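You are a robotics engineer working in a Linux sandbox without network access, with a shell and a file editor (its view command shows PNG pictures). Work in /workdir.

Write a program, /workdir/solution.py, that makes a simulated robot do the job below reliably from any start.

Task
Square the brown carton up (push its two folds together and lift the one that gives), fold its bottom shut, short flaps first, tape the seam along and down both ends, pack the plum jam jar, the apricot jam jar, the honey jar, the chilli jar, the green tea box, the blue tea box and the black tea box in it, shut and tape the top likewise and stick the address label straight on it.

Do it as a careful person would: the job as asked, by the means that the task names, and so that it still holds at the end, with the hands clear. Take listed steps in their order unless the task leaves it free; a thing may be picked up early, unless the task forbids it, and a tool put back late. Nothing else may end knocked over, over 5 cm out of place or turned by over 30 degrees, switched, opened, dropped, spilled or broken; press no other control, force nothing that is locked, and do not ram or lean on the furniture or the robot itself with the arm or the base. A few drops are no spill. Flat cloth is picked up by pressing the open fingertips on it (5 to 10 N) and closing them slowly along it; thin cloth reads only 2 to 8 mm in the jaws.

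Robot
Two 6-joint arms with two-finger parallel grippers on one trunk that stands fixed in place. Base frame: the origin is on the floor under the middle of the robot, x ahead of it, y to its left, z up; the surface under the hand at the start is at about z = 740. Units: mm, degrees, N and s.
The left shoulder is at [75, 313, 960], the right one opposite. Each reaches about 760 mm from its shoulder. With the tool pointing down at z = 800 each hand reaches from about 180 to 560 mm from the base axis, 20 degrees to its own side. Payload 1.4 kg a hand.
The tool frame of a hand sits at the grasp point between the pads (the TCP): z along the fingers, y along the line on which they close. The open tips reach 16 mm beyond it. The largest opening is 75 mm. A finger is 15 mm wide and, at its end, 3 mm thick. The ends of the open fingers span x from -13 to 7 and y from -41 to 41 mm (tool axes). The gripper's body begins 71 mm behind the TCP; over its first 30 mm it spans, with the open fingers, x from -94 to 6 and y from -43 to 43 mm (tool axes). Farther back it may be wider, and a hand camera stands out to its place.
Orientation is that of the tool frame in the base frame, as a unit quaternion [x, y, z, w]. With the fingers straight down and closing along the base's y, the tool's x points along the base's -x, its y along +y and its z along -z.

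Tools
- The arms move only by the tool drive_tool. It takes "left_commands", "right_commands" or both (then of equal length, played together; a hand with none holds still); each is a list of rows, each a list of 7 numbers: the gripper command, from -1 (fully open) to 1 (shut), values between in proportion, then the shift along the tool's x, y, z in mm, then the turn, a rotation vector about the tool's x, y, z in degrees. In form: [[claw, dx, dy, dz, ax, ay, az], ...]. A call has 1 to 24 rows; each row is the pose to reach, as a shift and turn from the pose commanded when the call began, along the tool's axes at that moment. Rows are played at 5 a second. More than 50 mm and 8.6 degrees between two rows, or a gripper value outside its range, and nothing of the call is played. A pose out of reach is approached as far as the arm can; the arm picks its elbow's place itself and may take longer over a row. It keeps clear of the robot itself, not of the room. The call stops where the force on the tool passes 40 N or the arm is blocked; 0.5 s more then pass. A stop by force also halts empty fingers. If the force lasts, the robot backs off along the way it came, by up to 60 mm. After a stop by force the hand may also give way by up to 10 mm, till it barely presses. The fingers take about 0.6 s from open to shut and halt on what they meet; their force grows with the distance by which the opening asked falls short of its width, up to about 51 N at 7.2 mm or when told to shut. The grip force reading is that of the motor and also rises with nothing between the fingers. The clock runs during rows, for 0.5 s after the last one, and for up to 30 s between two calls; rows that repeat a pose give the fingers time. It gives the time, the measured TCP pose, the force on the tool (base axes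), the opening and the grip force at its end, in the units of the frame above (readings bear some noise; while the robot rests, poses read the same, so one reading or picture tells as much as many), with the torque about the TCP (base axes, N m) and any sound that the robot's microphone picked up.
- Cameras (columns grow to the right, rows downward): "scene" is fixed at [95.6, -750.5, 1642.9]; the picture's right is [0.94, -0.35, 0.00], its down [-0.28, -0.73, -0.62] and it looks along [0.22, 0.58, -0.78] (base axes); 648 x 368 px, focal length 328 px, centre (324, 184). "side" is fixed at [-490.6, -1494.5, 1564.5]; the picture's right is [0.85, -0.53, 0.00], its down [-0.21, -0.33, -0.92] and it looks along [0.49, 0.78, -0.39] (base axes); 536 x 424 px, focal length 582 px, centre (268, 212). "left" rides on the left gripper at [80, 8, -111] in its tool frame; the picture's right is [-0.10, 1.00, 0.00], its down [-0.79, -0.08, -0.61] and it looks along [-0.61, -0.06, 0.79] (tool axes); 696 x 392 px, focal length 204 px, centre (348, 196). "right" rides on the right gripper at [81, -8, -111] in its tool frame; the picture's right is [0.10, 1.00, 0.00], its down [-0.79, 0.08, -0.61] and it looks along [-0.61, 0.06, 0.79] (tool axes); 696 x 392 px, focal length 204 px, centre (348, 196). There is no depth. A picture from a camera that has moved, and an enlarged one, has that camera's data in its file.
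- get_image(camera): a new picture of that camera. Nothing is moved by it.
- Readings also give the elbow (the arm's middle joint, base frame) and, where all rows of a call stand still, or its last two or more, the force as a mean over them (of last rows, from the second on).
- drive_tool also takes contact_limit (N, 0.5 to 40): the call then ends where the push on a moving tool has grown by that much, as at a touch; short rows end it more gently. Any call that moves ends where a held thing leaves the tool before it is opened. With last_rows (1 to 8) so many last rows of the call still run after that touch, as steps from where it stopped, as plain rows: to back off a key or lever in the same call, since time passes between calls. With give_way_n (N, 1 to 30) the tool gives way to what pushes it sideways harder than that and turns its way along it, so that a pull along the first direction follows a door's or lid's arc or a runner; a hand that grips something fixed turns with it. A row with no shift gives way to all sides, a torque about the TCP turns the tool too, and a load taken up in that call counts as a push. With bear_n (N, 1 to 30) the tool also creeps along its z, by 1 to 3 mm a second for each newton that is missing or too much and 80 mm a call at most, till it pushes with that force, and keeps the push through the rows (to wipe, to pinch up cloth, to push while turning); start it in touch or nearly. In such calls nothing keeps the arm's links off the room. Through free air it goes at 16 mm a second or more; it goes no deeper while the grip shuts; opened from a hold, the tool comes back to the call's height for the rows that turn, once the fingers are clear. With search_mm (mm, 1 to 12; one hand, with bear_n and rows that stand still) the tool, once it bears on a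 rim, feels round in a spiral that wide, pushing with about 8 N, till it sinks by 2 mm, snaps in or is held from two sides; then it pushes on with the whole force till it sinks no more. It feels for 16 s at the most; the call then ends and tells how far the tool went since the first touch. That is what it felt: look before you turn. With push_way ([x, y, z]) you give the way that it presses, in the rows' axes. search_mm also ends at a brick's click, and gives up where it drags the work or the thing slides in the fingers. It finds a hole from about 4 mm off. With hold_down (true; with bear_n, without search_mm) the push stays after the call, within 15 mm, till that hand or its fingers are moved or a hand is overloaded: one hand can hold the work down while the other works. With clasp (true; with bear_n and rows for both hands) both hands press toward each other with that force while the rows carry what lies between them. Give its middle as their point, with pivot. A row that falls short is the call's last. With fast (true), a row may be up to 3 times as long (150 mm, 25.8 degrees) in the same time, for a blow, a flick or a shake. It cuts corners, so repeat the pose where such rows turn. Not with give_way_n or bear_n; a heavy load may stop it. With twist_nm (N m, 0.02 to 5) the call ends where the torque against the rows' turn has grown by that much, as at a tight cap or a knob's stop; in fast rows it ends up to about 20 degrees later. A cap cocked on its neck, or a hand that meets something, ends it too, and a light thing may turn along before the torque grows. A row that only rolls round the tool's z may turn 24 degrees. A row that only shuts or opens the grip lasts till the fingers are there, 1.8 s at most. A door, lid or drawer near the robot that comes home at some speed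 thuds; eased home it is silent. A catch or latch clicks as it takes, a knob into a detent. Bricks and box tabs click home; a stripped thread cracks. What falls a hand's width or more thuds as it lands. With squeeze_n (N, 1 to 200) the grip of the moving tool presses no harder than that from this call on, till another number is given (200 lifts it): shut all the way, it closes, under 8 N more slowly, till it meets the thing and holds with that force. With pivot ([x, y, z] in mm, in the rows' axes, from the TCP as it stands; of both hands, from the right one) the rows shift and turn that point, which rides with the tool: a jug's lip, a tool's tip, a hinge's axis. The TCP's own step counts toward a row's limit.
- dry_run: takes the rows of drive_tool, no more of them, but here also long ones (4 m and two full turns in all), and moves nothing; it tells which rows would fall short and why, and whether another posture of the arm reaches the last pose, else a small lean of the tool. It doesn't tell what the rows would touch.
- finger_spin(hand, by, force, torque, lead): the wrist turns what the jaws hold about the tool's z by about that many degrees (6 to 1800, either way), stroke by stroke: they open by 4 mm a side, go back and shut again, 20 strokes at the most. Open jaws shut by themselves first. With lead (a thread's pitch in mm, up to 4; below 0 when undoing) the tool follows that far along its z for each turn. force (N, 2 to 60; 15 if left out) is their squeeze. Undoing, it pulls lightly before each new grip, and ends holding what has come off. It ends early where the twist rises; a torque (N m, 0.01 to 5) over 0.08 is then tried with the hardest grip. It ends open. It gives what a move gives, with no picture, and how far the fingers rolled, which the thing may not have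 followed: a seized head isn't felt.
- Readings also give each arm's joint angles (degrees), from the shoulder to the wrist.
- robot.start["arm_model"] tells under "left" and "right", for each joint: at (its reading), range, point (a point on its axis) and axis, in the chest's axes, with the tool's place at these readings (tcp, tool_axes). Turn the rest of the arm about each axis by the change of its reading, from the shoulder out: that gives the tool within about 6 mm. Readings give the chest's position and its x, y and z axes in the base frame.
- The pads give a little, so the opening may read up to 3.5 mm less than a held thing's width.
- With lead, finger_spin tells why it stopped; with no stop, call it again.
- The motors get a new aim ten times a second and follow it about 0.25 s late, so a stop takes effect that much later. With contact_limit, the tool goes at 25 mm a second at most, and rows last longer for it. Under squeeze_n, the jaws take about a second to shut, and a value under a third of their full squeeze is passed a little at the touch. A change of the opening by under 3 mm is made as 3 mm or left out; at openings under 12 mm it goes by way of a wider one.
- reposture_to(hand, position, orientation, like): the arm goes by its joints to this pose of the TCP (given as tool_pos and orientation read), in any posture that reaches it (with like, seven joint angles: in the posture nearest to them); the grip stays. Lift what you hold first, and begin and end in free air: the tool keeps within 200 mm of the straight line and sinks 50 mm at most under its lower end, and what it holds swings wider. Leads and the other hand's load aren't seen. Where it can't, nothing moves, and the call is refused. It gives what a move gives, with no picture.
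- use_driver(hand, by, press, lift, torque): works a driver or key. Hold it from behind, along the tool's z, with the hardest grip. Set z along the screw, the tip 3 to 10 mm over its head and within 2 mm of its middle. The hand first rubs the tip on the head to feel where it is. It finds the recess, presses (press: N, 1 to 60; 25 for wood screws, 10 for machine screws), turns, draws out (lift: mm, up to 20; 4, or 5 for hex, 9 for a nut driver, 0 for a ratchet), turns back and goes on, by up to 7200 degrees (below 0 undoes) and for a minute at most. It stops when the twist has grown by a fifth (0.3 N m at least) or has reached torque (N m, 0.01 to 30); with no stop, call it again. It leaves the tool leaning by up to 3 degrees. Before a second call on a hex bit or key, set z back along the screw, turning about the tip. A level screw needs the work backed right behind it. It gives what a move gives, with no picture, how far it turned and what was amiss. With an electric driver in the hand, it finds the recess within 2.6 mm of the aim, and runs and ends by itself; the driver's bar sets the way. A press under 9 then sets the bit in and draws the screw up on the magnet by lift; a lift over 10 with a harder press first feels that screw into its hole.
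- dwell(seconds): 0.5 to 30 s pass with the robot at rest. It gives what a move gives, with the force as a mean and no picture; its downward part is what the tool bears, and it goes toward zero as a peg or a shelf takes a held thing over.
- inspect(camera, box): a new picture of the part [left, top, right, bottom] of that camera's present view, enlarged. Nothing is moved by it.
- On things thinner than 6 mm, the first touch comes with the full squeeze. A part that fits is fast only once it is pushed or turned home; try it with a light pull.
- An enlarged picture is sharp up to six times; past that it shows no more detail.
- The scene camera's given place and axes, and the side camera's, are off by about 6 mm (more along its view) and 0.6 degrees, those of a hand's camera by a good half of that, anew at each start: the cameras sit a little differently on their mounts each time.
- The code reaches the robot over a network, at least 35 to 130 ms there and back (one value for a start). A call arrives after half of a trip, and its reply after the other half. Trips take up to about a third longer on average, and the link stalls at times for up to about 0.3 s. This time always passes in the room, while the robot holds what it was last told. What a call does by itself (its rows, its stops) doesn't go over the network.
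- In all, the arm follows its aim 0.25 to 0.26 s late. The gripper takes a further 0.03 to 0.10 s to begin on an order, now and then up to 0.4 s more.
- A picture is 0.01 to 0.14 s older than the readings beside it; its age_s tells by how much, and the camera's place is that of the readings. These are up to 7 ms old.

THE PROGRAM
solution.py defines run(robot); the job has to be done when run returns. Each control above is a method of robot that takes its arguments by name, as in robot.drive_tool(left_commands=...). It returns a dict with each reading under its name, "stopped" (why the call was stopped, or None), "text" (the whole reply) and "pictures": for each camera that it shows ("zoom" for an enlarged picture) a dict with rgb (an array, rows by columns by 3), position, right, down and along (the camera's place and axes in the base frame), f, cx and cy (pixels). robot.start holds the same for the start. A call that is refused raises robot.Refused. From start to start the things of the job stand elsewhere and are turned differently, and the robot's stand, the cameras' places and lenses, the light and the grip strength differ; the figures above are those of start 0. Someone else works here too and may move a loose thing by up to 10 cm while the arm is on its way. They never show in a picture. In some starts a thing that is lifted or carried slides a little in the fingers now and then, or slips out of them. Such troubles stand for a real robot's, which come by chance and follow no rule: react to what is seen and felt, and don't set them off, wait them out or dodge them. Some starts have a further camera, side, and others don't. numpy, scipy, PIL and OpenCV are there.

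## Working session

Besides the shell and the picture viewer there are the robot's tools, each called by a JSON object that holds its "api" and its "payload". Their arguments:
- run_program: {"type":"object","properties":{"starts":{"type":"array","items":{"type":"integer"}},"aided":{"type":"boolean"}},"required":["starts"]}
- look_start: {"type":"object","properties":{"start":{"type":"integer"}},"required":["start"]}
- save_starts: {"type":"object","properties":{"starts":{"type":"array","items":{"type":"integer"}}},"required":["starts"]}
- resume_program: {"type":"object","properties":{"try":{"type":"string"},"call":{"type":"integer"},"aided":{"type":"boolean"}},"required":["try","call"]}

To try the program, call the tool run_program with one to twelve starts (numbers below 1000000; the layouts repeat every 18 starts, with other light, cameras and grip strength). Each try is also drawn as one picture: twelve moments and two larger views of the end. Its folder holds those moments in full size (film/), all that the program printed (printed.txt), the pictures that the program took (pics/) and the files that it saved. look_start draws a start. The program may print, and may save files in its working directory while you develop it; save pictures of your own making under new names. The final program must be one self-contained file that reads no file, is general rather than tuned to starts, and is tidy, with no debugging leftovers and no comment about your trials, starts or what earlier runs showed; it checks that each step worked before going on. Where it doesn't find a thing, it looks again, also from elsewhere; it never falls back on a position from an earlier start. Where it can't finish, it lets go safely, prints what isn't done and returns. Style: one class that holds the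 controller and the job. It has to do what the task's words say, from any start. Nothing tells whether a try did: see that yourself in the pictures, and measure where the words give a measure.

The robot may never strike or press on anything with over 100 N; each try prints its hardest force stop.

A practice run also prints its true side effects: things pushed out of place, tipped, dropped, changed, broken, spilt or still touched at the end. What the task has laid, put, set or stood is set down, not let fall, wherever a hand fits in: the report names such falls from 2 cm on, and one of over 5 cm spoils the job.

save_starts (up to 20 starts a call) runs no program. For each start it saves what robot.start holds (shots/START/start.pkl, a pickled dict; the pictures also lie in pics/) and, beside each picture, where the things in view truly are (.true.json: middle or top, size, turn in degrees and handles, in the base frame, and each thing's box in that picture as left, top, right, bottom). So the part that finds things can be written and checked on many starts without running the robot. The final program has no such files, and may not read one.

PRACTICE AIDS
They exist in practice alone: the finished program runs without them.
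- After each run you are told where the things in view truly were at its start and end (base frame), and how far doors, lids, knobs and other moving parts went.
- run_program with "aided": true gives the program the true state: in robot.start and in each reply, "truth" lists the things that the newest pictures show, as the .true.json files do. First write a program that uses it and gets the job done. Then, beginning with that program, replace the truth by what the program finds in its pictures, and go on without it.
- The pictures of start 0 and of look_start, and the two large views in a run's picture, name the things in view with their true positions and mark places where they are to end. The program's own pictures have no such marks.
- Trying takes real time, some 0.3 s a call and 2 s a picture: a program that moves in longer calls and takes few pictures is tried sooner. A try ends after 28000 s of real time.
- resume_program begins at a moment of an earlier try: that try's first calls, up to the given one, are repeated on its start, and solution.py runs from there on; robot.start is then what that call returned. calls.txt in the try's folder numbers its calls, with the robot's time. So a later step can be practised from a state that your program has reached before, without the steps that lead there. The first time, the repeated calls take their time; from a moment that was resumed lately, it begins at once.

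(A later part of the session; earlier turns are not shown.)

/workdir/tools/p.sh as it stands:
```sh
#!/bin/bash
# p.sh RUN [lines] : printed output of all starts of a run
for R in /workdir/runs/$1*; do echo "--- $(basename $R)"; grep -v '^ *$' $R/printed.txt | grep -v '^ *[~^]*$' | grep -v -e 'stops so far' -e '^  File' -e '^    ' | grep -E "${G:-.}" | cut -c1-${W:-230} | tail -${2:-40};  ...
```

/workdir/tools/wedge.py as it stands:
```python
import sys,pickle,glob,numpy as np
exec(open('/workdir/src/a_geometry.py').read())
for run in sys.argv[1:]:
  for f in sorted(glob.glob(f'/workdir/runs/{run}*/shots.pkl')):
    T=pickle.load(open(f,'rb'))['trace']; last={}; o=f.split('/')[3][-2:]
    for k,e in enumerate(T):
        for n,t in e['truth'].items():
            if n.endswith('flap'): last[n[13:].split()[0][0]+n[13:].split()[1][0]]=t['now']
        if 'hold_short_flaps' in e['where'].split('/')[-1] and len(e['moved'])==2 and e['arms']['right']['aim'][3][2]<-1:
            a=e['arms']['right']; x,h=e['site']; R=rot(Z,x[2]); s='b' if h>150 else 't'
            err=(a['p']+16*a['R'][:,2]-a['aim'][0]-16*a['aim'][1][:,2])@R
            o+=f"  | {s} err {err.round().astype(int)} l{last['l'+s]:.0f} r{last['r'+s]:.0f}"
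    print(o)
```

```bash
cd /workdir; G='!!|Trying|Error|KIND|Stopped' W=190 tools/p.sh 083 40
```

```text
--- 083_start101
!! KIND 0
  !! [198|47] fold_bottom:1798/fold_near_bottom_flap:1782/pinch_flap:1749/check_arrival:874
Trying again: a long flap doesn't give.
--- 083_start102
!! KIND 0
--- 083_start103
!! KIND 2
  !! [600|94] start_tape:1942/approach:995/move:989/<lambda>:2298
Trying again: stopped in row 7 (right hand): the force on the tool changed by as much as was asked; the commanded pose now lies on the row's line, as far along as the tool got.
--- 083_start104
!! KIND 1
  !! [388|71] pack_next:1465/take_good:1366/check_good:1385
Trying again: a good is not as it was.
--- 083_start105
!! KIND 3
  !! [347|63] pack_next:1465/take_good:1373/take:1319
Trying again: the left hand has missed a good.
  !! [361|67] pack_next:1465/take_good:1366/check_good:1385
Trying again: a good is not as it was.
--- 083_start106
!! KIND 1
--- 083_start107
!! KIND 3
  !! [617|91] return_gun:1897/move_gun:1889/lay_gun:1882/put:1336
Trying again: the tape gun doesn't go down into its place.
Trying again: the tape gun doesn't go down into its place.
Trying again: the tape gun doesn't go down into its place.
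Trying again: the tape gun doesn't go down into its place.
RuntimeError: the tape gun doesn't go down into its place
--- 083_start80
!! KIND 1
  !! [262|57] fold_bottom:1798/fold_near_bottom_flap:1782/pinch_flap:1749/check_arrival:874
Trying again: a long flap doesn't give.
Trying again: the carton is not to be seen.
Trying again: the carton is not to be seen.
Trying again: the carton is not to be seen.
RuntimeError: the carton is not to be seen
--- 083_start91
!! KIND 2
  !! [234|51] fold_bottom:1798/fold_near_bottom_flap:1782/pinch_flap:1749/check_arrival:874
Trying again: a long flap doesn't give.
  !! [603|87] start_tape:1942/approach:995/move:989/<lambda>:2298
Trying again: stopped in row 2 (right hand): the force on the tool changed by as much as was asked; the commanded pose now lies on the row's line, as far along as the tool got.
--- 083_start96
!! KIND 3
  !! [254|57] fold_bottom:1798/fold_near_bottom_flap:1782/pinch_flap:1749/check_arrival:874
Trying again: a long flap doesn't give.
  !! [539|89] pack_next:1474/move:989/<lambda>:2298
Trying again: stopped in row 10 (left hand): the held thing left the tool; the commanded pose is now the measured one.
--- 083_start98
!! KIND 0
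  !! [138|41] square_up:1533/prise_open:1506/push:1501/<lambda>:2298
Trying again: stopped in row 3 (right hand): the force on the tool passed its limit at 40 N (the readings are from after the stop); the commanded pose is now the measured one.
--- 083_start99
!! KIND 3
```

```bash
cd /workdir; python tools/wedge.py 083; cat tools/t83.py; wc -l src/*.py
```

```text
01  | b err [-6 -6 -8] l74 r95  | b err [ -6  -9 -22] l90 r107  | t err [ -7  -2 -14] l107 r98
02  | b err [-6 -6 -9] l94 r97  | t err [ -6  -3 -11] l107 r99
03  | b err [-4 -4 -7] l87 r96  | t err [-5 -5 -9] l106 r94
04  | b err [ -7  -3 -14] l92 r102  | t err [ -6  -4 -10] l107 r95
05  | b err [-5 -6 -8] l94 r96  | t err [ -6  -4 -12] l107 r99
06  | b err [-5 -6 -8] l97 r95  | t err [ -4  -3 -10] l105 r96
07  | b err [-6 -6 -8] l80 r95  | t err [ -6  -2 -14] l108 r98
80  | b err [ -6  -6 -12] l73 r99
91  | b err [-4 -6 -7] l77 r96  | b err [ -8 -10 -15] l84 r107  | t err [ -5  -5 -11] l108 r92
96  | b err [-6 -7 -8] l76 r97  | b err [-5 -8 -9] l90 r97  | t err [ -9  -3 -13] l108 r95
98  | b err [-6 -7 -9] l80 r97  | t err [ -3  -5 -10] l106 r95
99  | b err [-6 -6 -7] l98 r96  | t err [ -8  -2 -12] l108 r99
def main(d):
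    kind = int(d.robot.start['left_tool_pos'][0] * 10) % 4; print('!! KIND', kind)
    plain = d.send
    def send(orders, **o):
        if d.sabotage and d.right.weight and orders[0][0] is d.right and len(orders[0][1]) > 15 and d.left.aim.force.any():
            d.sabotage = False; o['contact_limit'] = .5
        return plain(orders, **o)
    d.sabotage = False; Dev.send = lambda s, orders, **o: send(orders, **o)
    steps=[('survey',)]+list(d.steps())
    for k,(name,*step) in enumerate(steps):
        if kind == 1 and k in (3, 7): d.caught = True
        if kind == 2 and k == 7: d.sabotage = True
        d.tag=name; d.attempt(*step) if step else d.survey(); d.k=k+1; d.mark(f's{k+1}'); d.report(name)
   206 src/a_geometry.py
   178 src/b_image.py
   124 src/b_shapes.py
   187 src/b_work.py
   322 src/c_motion.py
    76 src/d_views.py
   101 src/dev.py
   169 src/e_sight.py
   228 src/f_goods.py
   350 src/g_carton.py
   167 src/h_tape.py
    89 src/i_label.py
    93 src/j_job.py
     4 src/z_run.py
  2294 total
```

```bash
cd /workdir; cat src/g_carton.py
```

```text
    # ------------------------------------------------------------ opening and turning the carton

    def flat_site(self):
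        """Where the carton would lie if it fell flat, and the angle by which it stands open."""
        angle = 90 + self.carton.x[3] if self.carton.stance else 0
        return shifted(self.carton.x, 0, 85 * cos(angle) - 85), angle

    def prise_open(self, left_lean, right_lean):
        """Push the flat carton's folds together, the right one lifted a little, till the layers part."""
        def push(*stages, step=10):
            self.work([brace(207, -6, min(force, 25), left_lean) for _, force in stages],
                      [lifting(*stage, right_lean) for stage in stages], step=step)

        self.work(brace(214, 15, 0, left_lean), lifter(-217, 20), settle=1)
        self.work(brace(214, -6, 0, left_lean), lifter(-217, 4), step=5)
        push((1, 5), step=6)
        push((8, 8), (8, 11))
        push((8, 25), (8, 25), (8, 25), (12, 22), (18, 16), (30, 10))
        push((45, 7))
        left, right = (self.pose(arm) for arm in self.arms)
        if length(left.p + 16 * left.R[:, 2] - right.p - 16 * right.R[:, 2]) > 404:
            push((25, 5), (2, 3))
            raise RuntimeError("the carton doesn't open")

    def square_up(self):
        """Open the carton and bend the tube past square, so that it stays."""
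        was, hovers = self.flat_site()[0], (brace(220, 150), lifter(-215, 150))
        self.site = (fold_site(was), 0)
        self.approach(*hovers, hold=2)
        self.find_carton(*self.arms, views=[self.photo(arm) for arm in self.arms])
        site, angle = self.flat_site()
        if length(site[:2] - was[:2]) > 20:
            raise RuntimeError("the carton is not where it was")
        start, slide = fold_site(site), np.clip(site[1] + 141, 0, 121) if angle else 121
        self.site, goal = (start, 0), shifted(fold_site(site, .4), 0, -slide)
        for arm, hover in zip(self.arms, hovers):
            self.stay(arm, placed(hover, start))
        self.carton.maybe = [(carton_at(shifted(site, 0, 85 - 85 * cos(each)), each - 90), LYING) for each in (25, 55)]
        if angle:
            self.work(brace(214, 15), lifting(angle - 6, 0, off=25), settle=1)
            self.work(brace(214, -6), lifting(angle - 6, 0, off=10), step=5)
        else:
            self.prise_open(*next(self.leans))
        stages = np.linspace(angle or 45, 90, 4)[1:]
        self.work([brace(207, -6, 4)] * 3, [lifting(each, 4) for each in stages], step=14)
        self.work(brace(207, 28, x=-15), step=8)
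        self.expect((carton_at(shifted(site, 0, 84 - slide)), LYING),
                    (carton_at(shifted(site, 0, 35 - slide), -35), LYING))
        self.go([placed(brace(207, 29, 0, 35, -15), (start + goal) / 2), placed(brace(207, 26, 0, 60, -15), goal)],
                [placed(overbending(90, 5), x) for x in ((start + goal) / 2, goal)], step=10)
        self.site = (goal, 0)
        self.work(right=[overbending(each) for each in range(90, 146, 5)], step=12)
        self.wait(30)
        self.work(right=[overbending(each) for each in range(140, 69, -10)], step=20)
        self.work([brace(246, 34, 0, 60, -15), brace(266, 230)], [lifter(-124, 200, lean=20, x=-20)] * 2)
        self.find_carton(*self.arms)
        if abs(self.carton.x[3]) > 15:
            raise RuntimeError("the carton doesn't stay square")

    def clasped(self, x, height, half, pitch, lean, push=0):
        """Both hands' poses on two walls, at a place whose y runs from the right hand to the left."""
        return [placed(clasping(side, y, angle, push, lean), x, z)
                for side, z, y, angle in np.broadcast((-1, 1), height, half, pitch)]

    def clasp(self, x, height, half, pitch, lean, push):
        """Take the carton between both hands' shut fingers."""
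        left, right = self.clasped(x, height + 110, half + 45, np.maximum(pitch, 55), lean)
        self.move(self.right, self.reachable(self.right, right))
        self.move(self.left, self.reachable(self.left, left))
        self.go(*zip(*[self.clasped(x, height + lift, half + off, pitch, lean) for lift, off in ((20, 25), (0, 20))]),
                hold=2, settle=1)
        self.go(*zip(*[self.clasped(x, height, half, pitch, lean, force) for force in (0, push)]), step=8, hold=2)

    def bring(self, stages, half, lean, push):
        """Lead the clasped carton through (place, height, pitch) stages, then let go of it."""
        self.go(*zip(*[self.clasped(x, height, half, pitch, lean, push) for x, height, pitch in stages]),
                step=12, turn=3.5, hold=1)
        x, height, pitch = stages[-1]
        self.go(*zip(*[self.clasped(x, height, half + off, pitch, lean) for off in (0, 25)]), step=10)
        self.go(*self.clasped(x, height + 60, half + 70, np.minimum(pitch, 72), lean))

    def tumble(self, start, low, goal, high, half, pitches, lift, push, *ways):
        """Lift the carton off-centre between two fingertips, so that it swings down by a quarter turn."""
        first, last = max(pitches[0], np.interp(start[0], (280, 380), (80, 30))), pitches[1]
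        self.clasp(start, low, half, first, 42, push)
        self.expect(*ways)
        stages = [(start + (goal - start) * t, high * sin(90 * t) + low * cos(90 * t) + lift,
                   first + (last - first) * t) for t in np.linspace(0, 1, 9)]
        self.bring(stages + [(goal, high + 4, last), (goal, high - 3, last)], half, 42, push)
        self.find_carton(*self.arms)

    def slide(self, goal, height, half, lean, push, lift):
        """Clasp the carton in the middle of its end walls and shift it, each hand at its roomiest pitch."""
        places = np.linspace(self.carton.x[:3], goal, 7)

        def room(arm, pitch):
            poses = [placed(clasping(arm.side, half + 8, pitch, 0, lean), x, np.min(height)) for x in places]
            return self.room(arm, poses, self.things(self.carton)).min()

        pitch = [max(range(44, 87, 3), key=lambda each: room(arm, each)) for arm in self.arms]
        self.clasp(places[0], height, half, pitch, lean, push)
        self.bring([(x, height + lift, pitch) for x in places[:-1]] + [(goal, height, pitch)], half, lean, push)
        self.shift_carton(goal)
        self.find_carton(*self.arms)

    def off_spot(self, name, distance, turn):
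        away = self.carton.x[:3] - self.spot(name)
        return length(away[:2]) > distance or abs(away[2]) > turn

    def true_up(self):
        """Push the lying tube's top over till it is square, against the left hand lower down."""
        x, heights = shifted(self.carton.x, -30), vec(80, 150)
        self.clasp(x, heights, vec(122, 122 - 63 * sin(self.carton.x[3])), 50, 42, 2)
        self.bring([(x, heights, 50)] * 8, vec(122, 110), 42, 4.5)
        self.carton.x[3] = 0
        self.find_carton(*self.arms)

    def stand_bottom_up(self):
        """Swing the lying tube onto its end. It has to be nearly square for that, or it gives way between the hands.

        The right hand holds it higher up than the left, which works against its spring.
        """
        carton, goal, heights = self.carton, self.spot("folding"), vec(82, 98)
        for allowed in range(5, 17, 2):
            if carton.stance is not LYING:
                break
            if carton.x[3] < -22:
                self.square_up()
            elif carton.x[0] < 425 or abs(carton.x[2] - goal[2]) > 30:
                self.slide(goal + (40, 0, -10), heights, 122, 42, 8, 8)
            elif carton.x[3] < -allowed:
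                self.true_up()
            else:
                self.tumble(shifted(carton.x, -30), heights, goal, 166.5, 122, (32, 95), 14, 8,
                            (carton_at(goal), BOTTOM_UP), (carton_at(shifted(goal, 30)), LYING),
                            (carton_at(shifted(goal, 30, 30), -50), LYING))
        if carton.stance is not BOTTOM_UP:
            raise RuntimeError("the carton doesn't stand up")

    def straighten(self):
        """Take the standing tube by both short flaps and bend it a little past square."""
        start, goal = self.carton.x[:4], np.r_[self.spot("folding"), 0]
        goal[3] = 11 if start[3] < 0 else -3
        self.site = (start, 187)
        self.approach(*[astride(arm.side, start[3], 49, 60) for arm in self.arms])
        self.work(*[astride(arm.side, start[3], 49, 35) for arm in self.arms], settle=1)
        self.work(*[astride(arm.side, start[3], 49) for arm in self.arms], step=15)
        if not all([1 < self.jaws(arm, SHUT) < 8 for arm in self.arms]):
            raise RuntimeError("a hand has missed its short flap")
        self.go(*[[placed(astride(arm.side, x[3], SHUT), x, 187) for x in np.linspace(start, goal, 6)[1:]]
                  for arm in self.arms], step=15, turn=4, hold=2, settle=1)
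        self.site = (goal, 187)
        self.work(*[astride(arm.side, 3, SHUT) for arm in self.arms])
        self.work(*[astride(arm.side, 3, 30) for arm in self.arms], hold=3)
        self.work(*[astride(arm.side, 3, 30, 60) for arm in self.arms])
        self.carton.x[:4] = *goal[:3], 0
        self.find_carton(*self.arms)

    def turn_upright(self):
        """Two quarter turns, each lifting the side that is to be on top."""
        carton, spot = self.carton, self.spot("turning")

        def grip(ahead):
            return shifted(vec(*carton.x[:2], wrap(carton.x[2] - 90, 180)), ahead)

        def at(ahead, yaw=90, flaps=0):
            return carton_at(spot + (ahead, 0, yaw), 0, [flaps] * 4)

        if carton.stance is BOTTOM_UP:
            self.tumble(grip(-50), 134, spot, 170, 87, (60, 95), 20, 6,
                        (at(2), ON_END), (at(-50), UPRIGHT), (at(50, 90, 90), BOTTOM_UP))
        if carton.stance is ON_END:
            way = int(np.sign(sin(carton.x[2])))
            self.tumble(grip(-33 * way), 100, spot - (16 + 24 * way, 0, 0), 84, 87, (45, 90)[::way], 20, 6,
                        (at(-16), UPRIGHT), (at(9 * way - 16, 90 * way), ON_END),
                        (at(-57 * way - 16, -90 * way), ON_END))
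        if carton.stance is not UPRIGHT:
            raise RuntimeError("the carton doesn't turn upright")

    def drag_to(self, name):
        """Slide the open, upright carton to a spot by its far flap, and leave that leaning out a little."""
        for _ in range(3):
            start, goal = self.carton.x[:3], self.spot(name)
            if not self.off_spot(name, 18, 6):
                return
            self.site = (start, 102.5)
            self.approach(dragging(49, 70))
            self.work(dragging(49, 40), settle=1)
            self.work(dragging(49), step=15)
            self.jaws(self.left, SHUT)
            self.go([placed(dragging(SHUT), start + (goal - start) * t, 102.5) for t in np.linspace(.2, 1, 5)],
                    step=15, turn=4, settle=1)
            reached = self.pose(self.left)._replace(grip=26)
            self.drive(self.left, reached, hold=3)
            self.drive(self.left, [moved(reached, 19 * level(goal[2])), reached], step=6)
            self.drive(self.left, backed(reached, 70))
            self.shift_carton(goal)
            self.find_carton(*self.arms)
        raise RuntimeError("the carton doesn't slide into place")

    def shift_carton(self, x):
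        """Note the carton's new place; what is packed goes along."""
        self.goods = [good for good in self.goods if not good.packed]
        self.carton.x = np.r_[x, self.carton.x[3:]]

    # ------------------------------------------------------------ folding

    def spread_long_flaps(self):
        """Bend both outward, since one that leans in stops the short flaps."""
        for flap in (NEAR, FAR):
            self.approach(spreading(flap, -25, 60), settle=1)
            self.work([spreading(flap, out) for out in (-25, 0, -25)], step=10)
            self.work(spreading(flap, -25, 60))

    def crease_short_flaps(self, height, right, most):
        """Bend both short flaps past shut and hold them there, so that they spring back only a little."""
        def both(angles, push=0, off=0):
            return [[flap(angle, min(max(angle, 0) / 10, push), off) for angle in angles]
                    for flap in (left_flap, right)]

        self.site = (self.carton.x, height)
        if self.caught:
            self.spread_long_flaps()
            self.rest(self.left)
        self.move(self.right, self.reachable(self.right, placed(moved(right(-15, 0, 15), 70 * Z), *self.site), 8))
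        self.approach(moved(left_flap(-15, 0, 25), 70 * Z))
        self.work(left_flap(-15, 0, 15), right(-15, 0, 10), hold=1, settle=1)
        self.caught = True
        self.work(*both(np.linspace(0, 48, 5), 4.5), step=15, hold=1)
        self.check_arrival(self.arms, 40, "the short flaps don't give")
        self.caught = False
        self.work(*both(np.linspace(60, most, 5), 4.5), step=15, hold=1)
        self.wait(20)
        self.work(*both((100, 85, 70, 52), off=6))
        self.work(moved(left_flap(52, 0, 6), vec(0, 35, 70)), moved(right(52, 0, 6), 40 * Z))

    def hold_short_flaps(self, rest, last, push, drag):
        """The left hand pushes its flap down until the right hand has both. That one is held back by some drag."""
        self.work(keeping(rest, 0, 15), wedge(rest, 0, 25))
        self.work([keeping(rest + 5), keeping(80, 4), keeping(100, 4.5)], step=10, hold=1)
        self.settle(self.right)
        self.work(right=[wedge(rest), wedge(75, 3), wedge(85, 3.5), moved(wedge(93), drag * Y, force=-3.5 * Z)],
                  step=8, hold=1)
        pressing = [moved(wedge(last), drag * Y, force=vec(0, 1.2, -force)) for force in np.linspace(5.5, push, 3)]
        leaving = [keeping(92, 1)] + [moved(keeping(85, 0, 8), vec(0, y, z)) for y, z in ((12, 0), (65, 55))]
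        self.work(leaving, pressing, step=15)

    def free_short_flaps(self):
        self.work(right=[wedge(93), wedge(93, grip=26), wedge(93, grip=SHUT), wedge(93, 0, 75, SHUT), HOVERING])

    def pinch_flap(self, flap, angle):
        """Take a long flap by its left end and turn it at least far enough to keep the short flaps down."""
        opening = 34 if angle else 60
        self.work(pinching(flap, angle, opening, back=60), settle=1)
        self.work(pinching(flap, angle, opening), step=15)
        if not 1 < self.jaws(self.left, SHUT) < 8:
            raise RuntimeError("the left hand has missed a long flap")
        self.work([pinching(flap, each, push=4) for each in np.linspace(angle, 42, 4)], step=10, turn=4, hold=1)
        self.check_arrival([self.left], 22, "a long flap doesn't give")

    def long_flaps(self):
        """The angles of the near and the far long flap; those not yet folded count as upright."""
        return [min(angle, 84) if angle > 20 else 0 for angle in self.carton.x[6:]]

    def shut_far_flap(self, first):
        stages = ((8, 6), (20, 7), (33, 7), (45, 7), (60, 7), (75, 8), (86, 9), (90, 18))
        stages = [stage for stage in stages if stage[0] > first]
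        self.work([sweeping(FAR, *stage) for stage in [(first, 0)] + stages], step=8, hold=1)
        self.work(right=[holding(90), holding(90, 0, 30), moved(holding(90, 0, 70), vec(-50, -90, 0))])
        self.carton.x[4:] = 90
        self.find_carton(self.right)
        if self.carton.x[6:].min() < 72:
            raise RuntimeError("the long flaps are not shut")

    def fold_near_bottom_flap(self):
        """Fold the short flaps, then the near long one. By that the left hand also swings the carton round."""
        carton, goal, angle = self.carton, self.spot("taping"), self.long_flaps()[0]
        if angle:
            self.site = (carton.x, 187)
            self.approach(pinching(NEAR, angle, 34, back=60), HOVERING)
            self.pinch_flap(NEAR, angle)
        else:
            for _ in range(3):
                if carton.x[4:6].max() < 25 and (abs(carton.x[3]) > 4 or self.off_spot("folding", 25, 6)):
                    self.straighten()
            self.crease_short_flaps(187, right_flap, 112)
            carton.x[4:6] = 70
            self.find_carton(*self.arms)
            self.site = (carton.x, 187)
            self.approach(keeping(65, 0, 60), wedge(65, 0, 70))
            self.hold_short_flaps(65, 91, 5.5, 4)
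            self.pinch_flap(NEAR, 0)
            self.free_short_flaps()
        self.go(*[[placed(pose, x, 187) for x in np.linspace(carton.x[:3], goal, 7)[1:]]
                  for pose in (pinching(NEAR, 42, push=2), HOVERING)], step=12, turn=3, hold=2)
        self.shift_carton(goal)
        self.site = (goal, 187)
        self.work([pinching(NEAR, each, push=4) for each in (55, 65, 72)], step=10, turn=4, hold=1)
        self.work(right=holding(72, 0, 30), settle=1)
        self.work(right=[holding(72), holding(72, 6)], step=10, hold=1)
        self.work(pinching(NEAR, 70, 18), hold=2)
        self.work([pinching(NEAR, 66, 18, back=25), pinching(NEAR, 60, 18, back=60)])

    def fold_bottom(self):
        """Fold the flaps that aren't folded yet. The left hand is left holding the long ones shut."""
        near, far = self.long_flaps()
        if near < 72:
            self.fold_near_bottom_flap()
        else:
            if self.off_spot("taping", 25, 7):
                self.slide(self.spot("taping"), 140, 124, 27, 6, 0)
            self.site = (self.carton.x, 187)
            self.approach(pinching(FAR, 0, 60, back=90), holding(near, 0, 30))
        self.work(right=[holding(80, 7), holding(90, 11)], step=8, hold=1)
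        if far < 42:
            self.pinch_flap(FAR, far)
            self.work([pinching(FAR, angle, push=4) for angle in (55, 65, 72)], step=10, turn=4, hold=1)
            self.wait(10)
            self.work([pinching(FAR, angle, push=2) for angle in (60, 45)], step=10, turn=5)
            self.work(pinching(FAR, 42, 26), hold=2)
            self.work(pinching(FAR, 42, 26, back=60))
        first = max(far - 5, 38)
        self.work([moved(sweeping(FAR, first, 0, 35), vec(6, y, 0)) for y in (70, 0)], settle=1)
        self.shut_far_flap(first)

    def fold_top(self):
        """Likewise on the packed carton, which is heavy enough for the long flaps to be pushed over."""
        near, far = (max(angle - 5, 0) for angle in self.long_flaps())
        outside = sweeping(NEAR, near, 0, near / 3, 12)
        if near:
            if self.off_spot("closing", 25, 7):
                self.slide(self.spot("closing"), 64, 124, 27, 9, 0)
            self.site = (self.carton.x, 102.5)
            self.approach(moved(outside, vec(0, 50, 30)), HOVERING)
            self.work([outside, sweeping(NEAR, near)], step=15)
        else:
            self.drag_to("closing")
            self.crease_short_flaps(102.5, right_top_flap, 106)
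            self.hold_short_flaps(60, 100, 11, 0)
            self.work([moved(outside, vec(0, 50, 15)), outside], settle=1)
            self.work([sweeping(NEAR, *stage) for stage in ((0, 0), (8, 6), (20, 8), (33, 8), (45, 8), (54, 8))],
                      step=8, hold=2)
            self.free_short_flaps()
        stages = [stage for stage in ((62, 9), (75, 10), (88, 11)) if stage[0] > near]
        self.work([sweeping(NEAR, *stage) for stage in stages], step=8, hold=1)
        self.work(right=holding(88, 0, 30), settle=1)
        self.work(right=[holding(88), holding(90, 14)], step=10, hold=1)
        self.work([sweeping(NEAR, 88), sweeping(NEAR, 88, 0, 100), sweeping(FAR, far, 0, 50 + far / 2, 12),
                   sweeping(FAR, far, 0, far / 3, 12)], settle=1)
        self.shut_far_flap(far)
```

```bash
cd /workdir; cat src/b_work.py; cat src/j_job.py
```

```text
# ---------------------------------------------------------------- hand poses, in the frame of the thing worked on

DOWN = frame(-Z, -X)


def placed(pose, x, height=0.0):
    R = rot(Z, x[2])
    return Pose(R @ pose.p + (x[0], x[1], TABLE + height), R @ pose.R, pose.grip, R @ pose.force)


def tip(x, y, z, R, grip=SHUT, force=np.zeros(3)):
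    """The pose with the fingertips at a point, none of their corners lower."""
    return touching(vec(x, y, z), R, grip)._replace(force=force)


def fold_site(flat, share=1.0):
    """The hands work as far out along the flat carton's folds as keeps their cameras off the robot's platform."""
    need = max(325 - shifted(flat, -25, 214)[0], 350 - shifted(flat, -35, -217)[0])
    return shifted(flat, share * np.clip(need, 0, 50))


def brace(y, z, push=0, lean=32, x=-25):
    """The left fingers at the flat carton's left fold, leant so as to bear on its lower layer."""
    return tip(x, y, z, rot(X, -lean) @ DOWN, force=-push * Y)


def lifter(y, z, force=np.zeros(3), lean=12, x=-35):
    """The right fingers at its right fold."""
    return tip(x, y, z, rot(X, lean) @ rot(Y, -25) @ DOWN, force=force)


def lifting(angle, push, lean=1, off=0):
    """They push toward the left fold, at first upright so as to bear on the upper layer."""
    y, z = -35 - 170 * cos(angle), 170 * sin(angle) + 1
    return lifter(y - off, z, push * unit(vec(0, 205 - y, 4 - z)), np.interp(angle, (10, 18, 30), (lean, 12, 20)))


def overbending(angle, off=0):
    return lifter(-35 - 160 * cos(angle) - off, 160 * sin(angle), lean=20, x=-20)


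def clasping(side, half, pitch, push=0, lean=42):
    """Shut fingers on a wall at y = half or -half, pointing ahead and down by the pitch."""
    inward = side * Y
    R = frame(inward * sin(lean) + vec(cos(pitch), 0, -sin(pitch)) * cos(lean), vec(-sin(pitch), 0, -cos(pitch)))
    return Pose(-inward * half - 16 * R[:, 2], R, SHUT, inward * push)


# From here on heights count from the hinges of the long flaps.

def on_short_flap(out, angle, R, push, off, span, reach=60, x=0):
    way, normal = Z * cos(angle) - out * sin(angle), out * cos(angle) + Z * sin(angle)
    point = out * HALF_LONG + (x, 0, -3.5) + way * reach + normal * (1.75 + off)
    return touching(point, R, span, push, normal, span)


def astride(side, shear, grip, back=0):
    """A hand has the upper edge of the upright short flap on its side."""
    return backed(Pose(vec(0, -side * HALF_LONG, 68), rot(Z, shear) @ leaning(-X, 25), grip), back)


def left_flap(angle, push=0, off=0):
    return on_short_flap(Y, angle, leaning(Y, 40), push, off, 70, np.interp(angle, (15, 50), (70, 60)))


def right_flap(angle, push=0, off=0):
    """On the empty carton, with two fingertips far apart so that it keeps square."""
    R = leaning(-Y, np.interp(angle, (30, 100), (28, 12)), Y)
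    return on_short_flap(-Y, angle, R, push, off, 70, np.interp(angle, (15, 50), (73, 60)))


def right_top_flap(angle, push=0, off=0):
    return on_short_flap(-Y, angle, leaning(-X, 28), push, off, 0, 62, 16)


def keeping(angle, push=0, off=0):
    """The left hand keeps its short flap down and leaves room for the right hand."""
    return on_short_flap(Y, angle, leaning(Y, 58), push, off, 50, 56)


def wedge(angle, push=0, lift=0, grip=OPEN):
    """The open right hand holds both short flaps, one with each finger."""
    reach, bias = np.interp(angle, (65, 93), (70, 78)), np.interp(angle, (65, 93), (40, 45))
    return tip(16, reach * sin(angle) + bias - HALF_LONG, reach * cos(angle) - 1.7 + lift,
               leaning(-X, 20), grip, -push * Z)


HOVERING = moved(wedge(93, 0, 75, SHUT), -45 * Y)
NEAR, FAR = -1, 1


def pinching(flap, angle, grip=SHUT, push=0, back=0):
    """The left hand has the left end of a long flap between its fingers."""
    T = rot(Y, -flap * angle)
    pose = Pose(flap * HALF_WIDE * X + T @ vec(0, 103, 64), T @ leaning(Y, 73), grip)
    return backed(pose, back, force=-push * Z)


def holding(angle, push=0, lift=0):
    """The right hand keeps the near long flap down."""
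    return tip(60 * sin(angle) - HALF_WIDE, -50, 1.7 + 60 * cos(angle) + lift, leaning(-X, 20), OPEN,
               push * (X * cos(angle) - Z * sin(angle)))


def sweeping(flap, angle, push=0, lift=0, off=0):
    """One left finger turns a long flap; once both are shut, each finger holds one of them."""
    lean = np.interp(angle, (20, 54, 75), (55, 48, 36)) if flap == NEAR else 44
    x = flap * (HALF_WIDE - 62 * sin(angle) + (1.7 + off) * cos(angle) - 22.5)
    return tip(x, 94 if flap == NEAR else 60, 1.7 * sin(angle) + 62 * cos(angle) + lift, leaning(Y, lean), 45,
               -push * (Z * sin(angle) + flap * X * cos(angle)))


def anchoring(lift, push=0):
    """The left hand pins the carton down beside the seam."""
    return tip(68, 20, 1.7 + lift, leaning(level(30), 45, Y), force=-push * Z)


def dragging(grip, back=0):
    """The left hand has the upper edge of the upright far flap."""
    return backed(Pose(vec(HALF_WIDE, 30, 72), leaning(Y, 25), grip), back)


def spreading(flap, out, lift=0):
    """The shut left fingers inside a long flap."""
    return tip(flap * (HALF_WIDE + out), 60, 68 + lift, leaning(Y, 38))


# The hand on the gun's handle, in the gun's frame: to move it about, and to tape with it.
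MOVING_GRIP = Pose(vec(44, 0, -7), leaning(-X, 20))
TAPING_GRIP = Pose(vec(46, 0, -7), leaning(-X, 8, X))


def rolling(grip, y, z, rise, force=np.zeros(3)):
    """The hand when the roller's axis is at (y, z) over the seam and the handle rises toward +y."""
    R = frame(-X, -Y * cos(rise) - Z * sin(rise))
    return Pose(vec(0, y, z) + R @ (grip.p - ROLLER), R @ grip.R, SHUT, force)


def on_label(x, z, pitch, grip=SHUT, aside=0, turn=0):
    """Fingertips that point along x and down by the pitch, one above the other."""
    R = frame(vec(cos(pitch), 0, -sin(pitch)), Y) @ rot(Y, turn)
    return Pose(vec(x, aside, z) - 16 * R[:, 2], R, grip)


def dabbing(x, z, push=0):
    return tip(x, 0, z, leaning(X, 30), 44, -push * Z)


def on_good(size, tilt, depth=25, yaw=0, roll=0):
    """Fingers that reach a depth below a good's top, the wrist leant along their x and rolled about it."""
    R = rot(Z, yaw) @ rot(X, roll) @ leaning(X, tilt)
    return Pose(Z * (size[2] - depth + 7 * cos(tilt)) - 9 * R[:, 2], R)


# A way to take a good: the hand in the good's frame, the same when it has been put down, and its size then.
Grip = namedtuple("Grip", "before after size")


def packing_grips(size, step):
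    """The hand keeps high enough for its camera to clear the carton's flaps."""
    return [Grip(hand, hand, size) for hand in (on_good(size, -8, 14, yaw) for yaw in range(0, 360, step))]


def shifting_grips(size, skews=(0,)):
    """Any grip that keeps a good as it is. A skew one turns a box a little as the fingers shut."""
    step = 10 if size is JAR[0] else 90 if standing(size) else 180
    yaws = [yaw + skew for yaw in range(0, 360, step) for skew in skews]
    tilts, leans = (range(0, 70, 10), (0,)) if standing(size) else (range(-45, 61, 15), (-20, 0, 20))
    angles = product(tilts, yaws, leans)
    return [Grip(hand, hand, size) for hand in (on_good(size, tilt, 25, *turns) for tilt, *turns in angles)]


def righting_grips(size):
    """A lying good is taken aslant, so that it can be stood up. A jar's lid lies toward its x."""
    upright, grips = JAR[0] if size is JAR[1] else TEA[0], []
    for end, tilt in product((0,) if size is JAR[1] else (0, 180), (50, 58, -45)):
        hand, axes = on_good(upright, tilt), rot(Z, end) @ frame(X, np.sign(tilt) * Z)
        before = Pose(axes @ (hand.p - Z * upright[2] / 2) + Z * size[2] / 2, axes @ hand.R)
        grips.append(Grip(before, on_good(upright, tilt, yaw=90 * (size[1] != upright[1])), upright))
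    return grips


# Where the goods go in the carton, in the order of packing: x, y and the heading of the hand's x.
SLOTS = {"jar": ((48, -58, 0), (-48, -58, 180), (0, 91, 90), (48, 54, 0)),
         "tea": ((46, -2, 0), (-46, -2, 180), (-46, 52, 180))}


    # ------------------------------------------------------------ the job

    def recover(self, arms):
        """Free the hands after trouble: what they still hold goes back, what they lost is looked for.

        A hand that isn't given goes on with what it was doing.
        """
        if len(arms) == 1:
            self.drive(self.other(arms[0]), self.other(arms[0]).aim, hold=1)
        for arm in arms:
            lost = arm.held if arm.held and self.width(arm) < arm.girth - 6 else None
            below = vec(*self.pose(arm).p[:2], TABLE)
            if lost:
                arm.held = None
                self.carry(arm)
                self.forget(lost)
            if not arm.held and self.width(arm) < 20:
                self.jaws(arm, 25)
            with suppress(RuntimeError):
                self.drive(arm, self.reachable(arm, moved(backed(arm.aim, 25), 25 * Z)), step=15, hold=1)
            self.resume(arm)
            if arm.held:
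                self.move(arm, self.reachable(arm, moved(arm.source, 45 * Z, grip=SHUT)), step=20)
                self.put(arm, arm.source, 22)
            elif lost is self.gun and lost:
                self.gun.x = vec(*below[:2], self.gun.x[2])
                self.find_gun(self.views_of(below, [arm], 3), 250)
            elif lost:
                self.find_goods(self.views_of(below, [arm], 3))
        if len(arms) > 1 and self.carton:
            self.doubt_carton()
        self.rest(*arms)

    def doubt_carton(self):
        """After trouble, a standing carton's flaps may stand otherwise, and a lying one may have sheared."""
        carton, lying = self.carton, [x for x, stance in self.carton_ways() if stance is LYING]
        if carton.stance is BOTTOM_UP or carton.stance is UPRIGHT:
            carton.maybe += [(carton_at(carton.x, carton.x[3], flaps), carton.stance) for flaps in FLAP_STAGES]
        if lying and carton.stance:
            carton.maybe += [(carton_at(lying[0], shear), LYING) for shear in (-62, -45, -25, 0, 25)]

    def attempt(self, step, arms, *arguments):
        """Do a step; after trouble, free the given hands and try again. With both, the carton is measured anew."""
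        for tries_left in range(4, -1, -1):
            try:
                if tries_left < 4:
                    self.recover(arms)
                    if len(arms) > 1:
                        self.find_carton(*arms, turn=48)
                return step(*arguments)
            except RuntimeError as trouble:
                self.patience -= 1
                if not tries_left or self.patience < 0:
                    raise
                print(f"Trying again: {trouble}.")

    def open_carton(self):
        self.attempt(self.park_gun, [self.right])
        self.rest(self.right)
        self.attempt(self.make_room, [self.left])
        self.square_up()

    def seal(self, fold, height):
        fold()
        self.tape(height)
        self.check_tape(height)

    def run(self):
        steps = list(self.steps())
        try:
            self.survey()
            while steps:
                self.attempt(*steps[0][1:])
                del steps[0]
            print("The carton is packed, taped and labelled.")
        except RuntimeError as trouble:
            with suppress(RuntimeError):
                self.recover(self.arms)
            print(f"Stopped: {trouble}. Not done: {', '.join(step[0] for step in steps)}.")

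    def steps(self):
        """The job's steps: what each is called, its method and arguments, and the hands that it needs."""
        both, right = self.arms, [self.right]
        yield "squaring the carton up", self.open_carton, both
        yield "standing it bottom up", self.stand_bottom_up, both
        yield "shutting and taping the bottom", self.seal, both, self.fold_bottom, 187
        yield "turning it upright", self.turn_upright, both
        yield "sliding it to the goods", self.drag_to, both, "packing"
        yield "packing", self.pack, [self.left]
        yield "shutting and taping the top", self.seal, both, self.fold_top, 102.5
        yield "turning it for the label", self.turn_for_label, both
        yield "putting the tape gun back", self.return_gun, right
        yield "labelling", self.label_carton, both
```

```bash
cd /workdir; cat tools/tr.py | head -50; python tools/tr.py 083_start80 225 275 "front bottom flap" "left bottom flap" "right bottom flap" "carton right wall" | cut -c1-260
```

```text
"""tr.py RUN n0 n1 [thing words]"""
import sys,pickle,glob,numpy as np
from scipy.spatial.transform import Rotation
np.set_printoptions(precision=0,suppress=True,linewidth=200)
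D=pickle.load(open(glob.glob(f'/workdir/runs/{sys.argv[1]}*/shots.pkl')[0],'rb')); I=lambda v:str(np.round(v).astype(int).tolist()).replace(' ','')
for e in D['trace']:
    if int(sys.argv[2])<=e['n']<=int(sys.argv[3]):
        o=f"{e['n']} {e['where'].split('/')[-1]}"
        for h in e['moved']:
            a=e['arms'][h]; o+=f" {h[0]}{I(a['p'])} e{I(a['p']-a['aim'][0])} r{np.linalg.norm(Rotation.from_matrix(a['R']@a['aim'][1].T).as_rotvec(degrees=True)):.0f} F{I(a['F'])} w{a['w']:.0f}"
        for w in sys.argv[4:]:
            if w=='q': o+=''.join(' q'+I(e['arms'][h]['q']) for h in e['moved'])
            for k,t in e['truth'].items():
                if w!='q' and (k.endswith(w) or k.startswith(w)) : o+=f" |{w[:9]} "+(f"{t['now']:.0f}" if 'flap' in k else I(t['centre'])+(f" {t['yaw']:.0f}/{t['tilt']}" if 'yaw' in t else f" {t['now']:.0f}"))
        print(o)
225 move:989 r[294,-319,1020] e[-1,1,0] r0 F[1,0,2] w0 |front bot 0 |left bott 1 |right bot -1 |carton ri [470,-162,876] 91
226 move:989 l[362,13,1070] e[-3,0,-2] r0 F[-2,2,-2] w0 |front bot 0 |left bott 1 |right bot -1
227 settle:888 l[366,13,1073] e[1,0,1] r0 F[-2,2,-2] w0 |front bot 0 |left bott 1 |right bot -1
228 spread_long_flaps:1702 l[365,12,1013] e[0,-1,1] r0 F[-2,1,-1] w0 |front bot 0 |left bott 1 |right bot -1
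229 spread_long_flaps:1703 l[369,8,1082] e[4,-5,10] r3 F[-2,1,-1] w0 |front bot 0 |left bott 1 |right bot -1
230 move:989 l[487,36,1073] e[0,0,1] r5 F[-1,0,-1] w0 |front bot 0 |left bott 1 |right bot -1
231 settle:888 l[484,37,1071] e[-3,2,-1] r4 F[-3,1,-1] w0 |front bot 0 |left bott 1 |right bot -1
232 spread_long_flaps:1702 l[485,36,1008] e[-2,1,-4] r1 F[4,-2,2] w0 |front bot 0 |left bott 1 |right bot -1
233 spread_long_flaps:1703 l[492,34,1089] e[5,-1,17] r8 F[1,0,1] w0 |front bot 0 |left bott 1 |right bot -1
234 move:989 l[295,319,1021] e[0,-1,1] r0 F[2,-1,1] w0 |front bot 0 |left bott 1 |right bot -1 |carton ri [469,-156,876] 91
235 move:989 r[468,-214,1072] e[-2,-1,0] r1 F[-3,2,-2] w70 |front bot 0 |left bott 1 |right bot -1 |carton ri [469,-156,876] 91
236 move:989 l[408,135,1067] e[2,2,2] r1 F[-1,1,-2] w70 |front bot 0 |left bott 1 |right bot -1 |carton ri [469,-156,876] 91
237 crease_short_flaps:1717 l[407,125,994] e[0,1,-3] r1 F[2,1,1] w70 r[467,-207,1004] e[-2,1,0] r4 F[0,-1,0] w70 |front bot 0 |left bott 1 |right bot -1 |carton ri [469,-156,876] 91
238 settle:888 l[406,124,997] e[-1,0,0] r0 F[2,0,1] w70 |front bot 0 |left bott 1 |right bot -1 |carton ri [469,-156,876] 91
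239 crease_short_flaps:1719 l[419,41,976] e[-4,-1,-2] r1 F[0,2,5] w70 r[453,-123,979] e[-1,6,-3] r1 F[4,-1,3] w70 |front bot 0 |left bott 48 |right bot 52 |carton ri [470,-159,876] 91
240 crease_short_flaps:1722 l[422,31,915] e[-3,4,-5] r1 F[0,-2,5] w70 r[452,-112,920] e[1,-1,-1] r1 F[0,3,4] w70 |front bot 0 |left bott 114 |right bot 113 |carton ri [470,-159,876] 91
241 wait:901 |front bot 0 |left bott 118 |right bot 117 |carton ri [470,-159,876] 91
242 crease_short_flaps:1724 l[426,42,980] e[3,-1,1] r1 F[0,-1,0] w70 r[459,-134,982] e[4,-4,-1] r1 F[-3,-1,-1] w70 |front bot 0 |left bott 71 |right bot 70 |carton ri [470,-159,876] 91
243 crease_short_flaps:1725 l[420,76,1053] e[5,-2,4] r2 F[0,-1,-1] w70 r[458,-131,1018] e[3,-1,-5] r2 F[1,0,-1] w70 |front bot 0 |left bott 71 |right bot 70 |carton ri [470,-159,876] 91
244 move:989 l[410,68,1039] e[-1,-1,0] r1 F[-2,1,-1] w0 |front bot 0 |left bott 71 |right bot 70 |carton ri [470,-159,876] 91
246 move:989 l[293,322,1021] e[-2,2,1] r0 F[1,-1,1] w0 |front bot 0 |left bott 71 |right bot 70 |carton ri [470,-159,876] 91
247 move:989 r[390,-121,1093] e[-1,2,-1] r0 F[2,-1,1] w0 |front bot 0 |left bott 71 |right bot 70 |carton ri [470,-159,876] 91
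249 move:989 r[296,-320,1022] e[1,0,2] r0 F[1,1,1] w0 |front bot 0 |left bott 71 |right bot 70 |carton ri [470,-159,876] 91
250 move:989 r[456,-58,1043] e[-1,1,1] r2 F[-2,-1,-2] w75 |front bot 0 |left bott 71 |right bot 70 |carton ri [470,-159,876] 91
251 move:989 l[424,70,1015] e[-1,2,0] r1 F[-2,0,-1] w50 |front bot 0 |left bott 71 |right bot 70
252 hold_short_flaps:1729 l[423,51,970] e[-5,2,-4] r1 F[1,0,2] w50 r[451,-61,990] e[-6,-1,-8] r2 F[3,2,1] w75 |front bot 0 |left bott 71 |right bot 70
253 hold_short_flaps:1730 l[426,38,921] e[-4,4,-9] r2 F[0,0,4] w50 |front bot 0 |left bott 108 |right bot 70
254 settle:888 r[459,-61,995] e[2,-2,-3] r1 F[3,1,0] w75 |front bot 0 |left bott 108 |right bot 70
255 hold_short_flaps:1732 r[449,-46,932] e[-4,-9,-6] r3 F[0,-2,2] w75 |front bot 0 |left bott 108 |right bot 97
256 hold_short_flaps:1736 l[423,100,1007] e[3,-1,0] r1 F[0,1,-1] w50 r[449,-44,930] e[-5,-7,-12] r3 F[-2,-2,1] w75 |front bot 0 |left bott 73 |right bot 99 |carton ri [462,-151,876] 88
257 pinch_flap:1744 l[326,103,1005] e[-6,2,-4] r1 F[1,0,1] w60 |front bot 0 |left bott 73 |right bot 99 |carton ri [462,-151,876] 88
258 settle:888 l[334,99,1009] e[2,-2,1] r1 F[-2,0,-2] w60 |front bot 0 |left bott 73 |right bot 99 |carton ri [462,-151,876] 88
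259 pinch_flap:1745 l[337,44,990] e[-4,0,-1] r1 F[-1,0,0] w60 |front bot 0 |left bott 73 |right bot 99 |carton ri [462,-151,876] 88
260 jaws:895 l[339,43,991] e[-2,-1,0] r1 F[-2,2,-1] w3 |front bot 1 |left bott 72 |right bot 99 |carton ri [466,-151,876] 88
261 jaws:895 l[339,43,991] e[-2,-1,0] r1 F[-1,2,1] w3 |front bot 1 |left bott 72 |right bot 99 |carton ri [466,-151,876] 88
262 pinch_flap:1748 l[400,48,1000] e[17,-3,26] r14 F[-4,3,10] w4 |front bot 17 |left bott 74 |right bot 101 |carton ri [483,-148,884] 92
263 jaws:895 l[389,50,981] e[6,-1,6] r3 F[1,0,4] w26 |front bot 6 |left bott 71 |right bot 96 |carton ri [464,-151,876] 92
264 recover:2116 l[384,73,1001] e[0,-2,-4] r1 F[-1,-2,-2] w25 |front bot 2 |left bott 71 |right bot 105 |carton ri [452,-134,885] 88
265 resume:832 |front bot 2 |left bott 71 |right bot 105 |carton ri [452,-134,885] 88
266 recover:2116 r[445,-37,980] e[0,1,-10] r1 F[-2,-1,-1] w75 |front bot 3 |left bott 71 |right bot 70 |carton ri [450,-134,885] 88
267 resume:832 |front bot 3 |left bott 71 |right bot 70 |carton ri [450,-134,885] 88
268 resume:832 |front bot 3 |left bott 71 |right bot 70 |carton ri [450,-134,885] 88
269 move:989 l[292,312,1025] e[-3,-8,5] r3 F[0,-1,1] w3 |front bot -7 |left bott 71
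270 move:989 r[295,-321,1021] e[0,-1,1] r0 F[1,0,0] w0 |front bot -7 |left bott 71
271 move:989 l[338,64,1058] e[-6,1,-7] r2 F[-2,2,-2] w2 |front bot -4 |left bott 71
273 move:989 l[298,313,1023] e[3,-7,3] r2 F[2,-2,1] w3 |front bot -8 |left bott 71
274 move:989 r[334,-134,1084] e[-1,0,0] r0 F[-2,0,-1] w0 |front bot -8 |left bott 71
```

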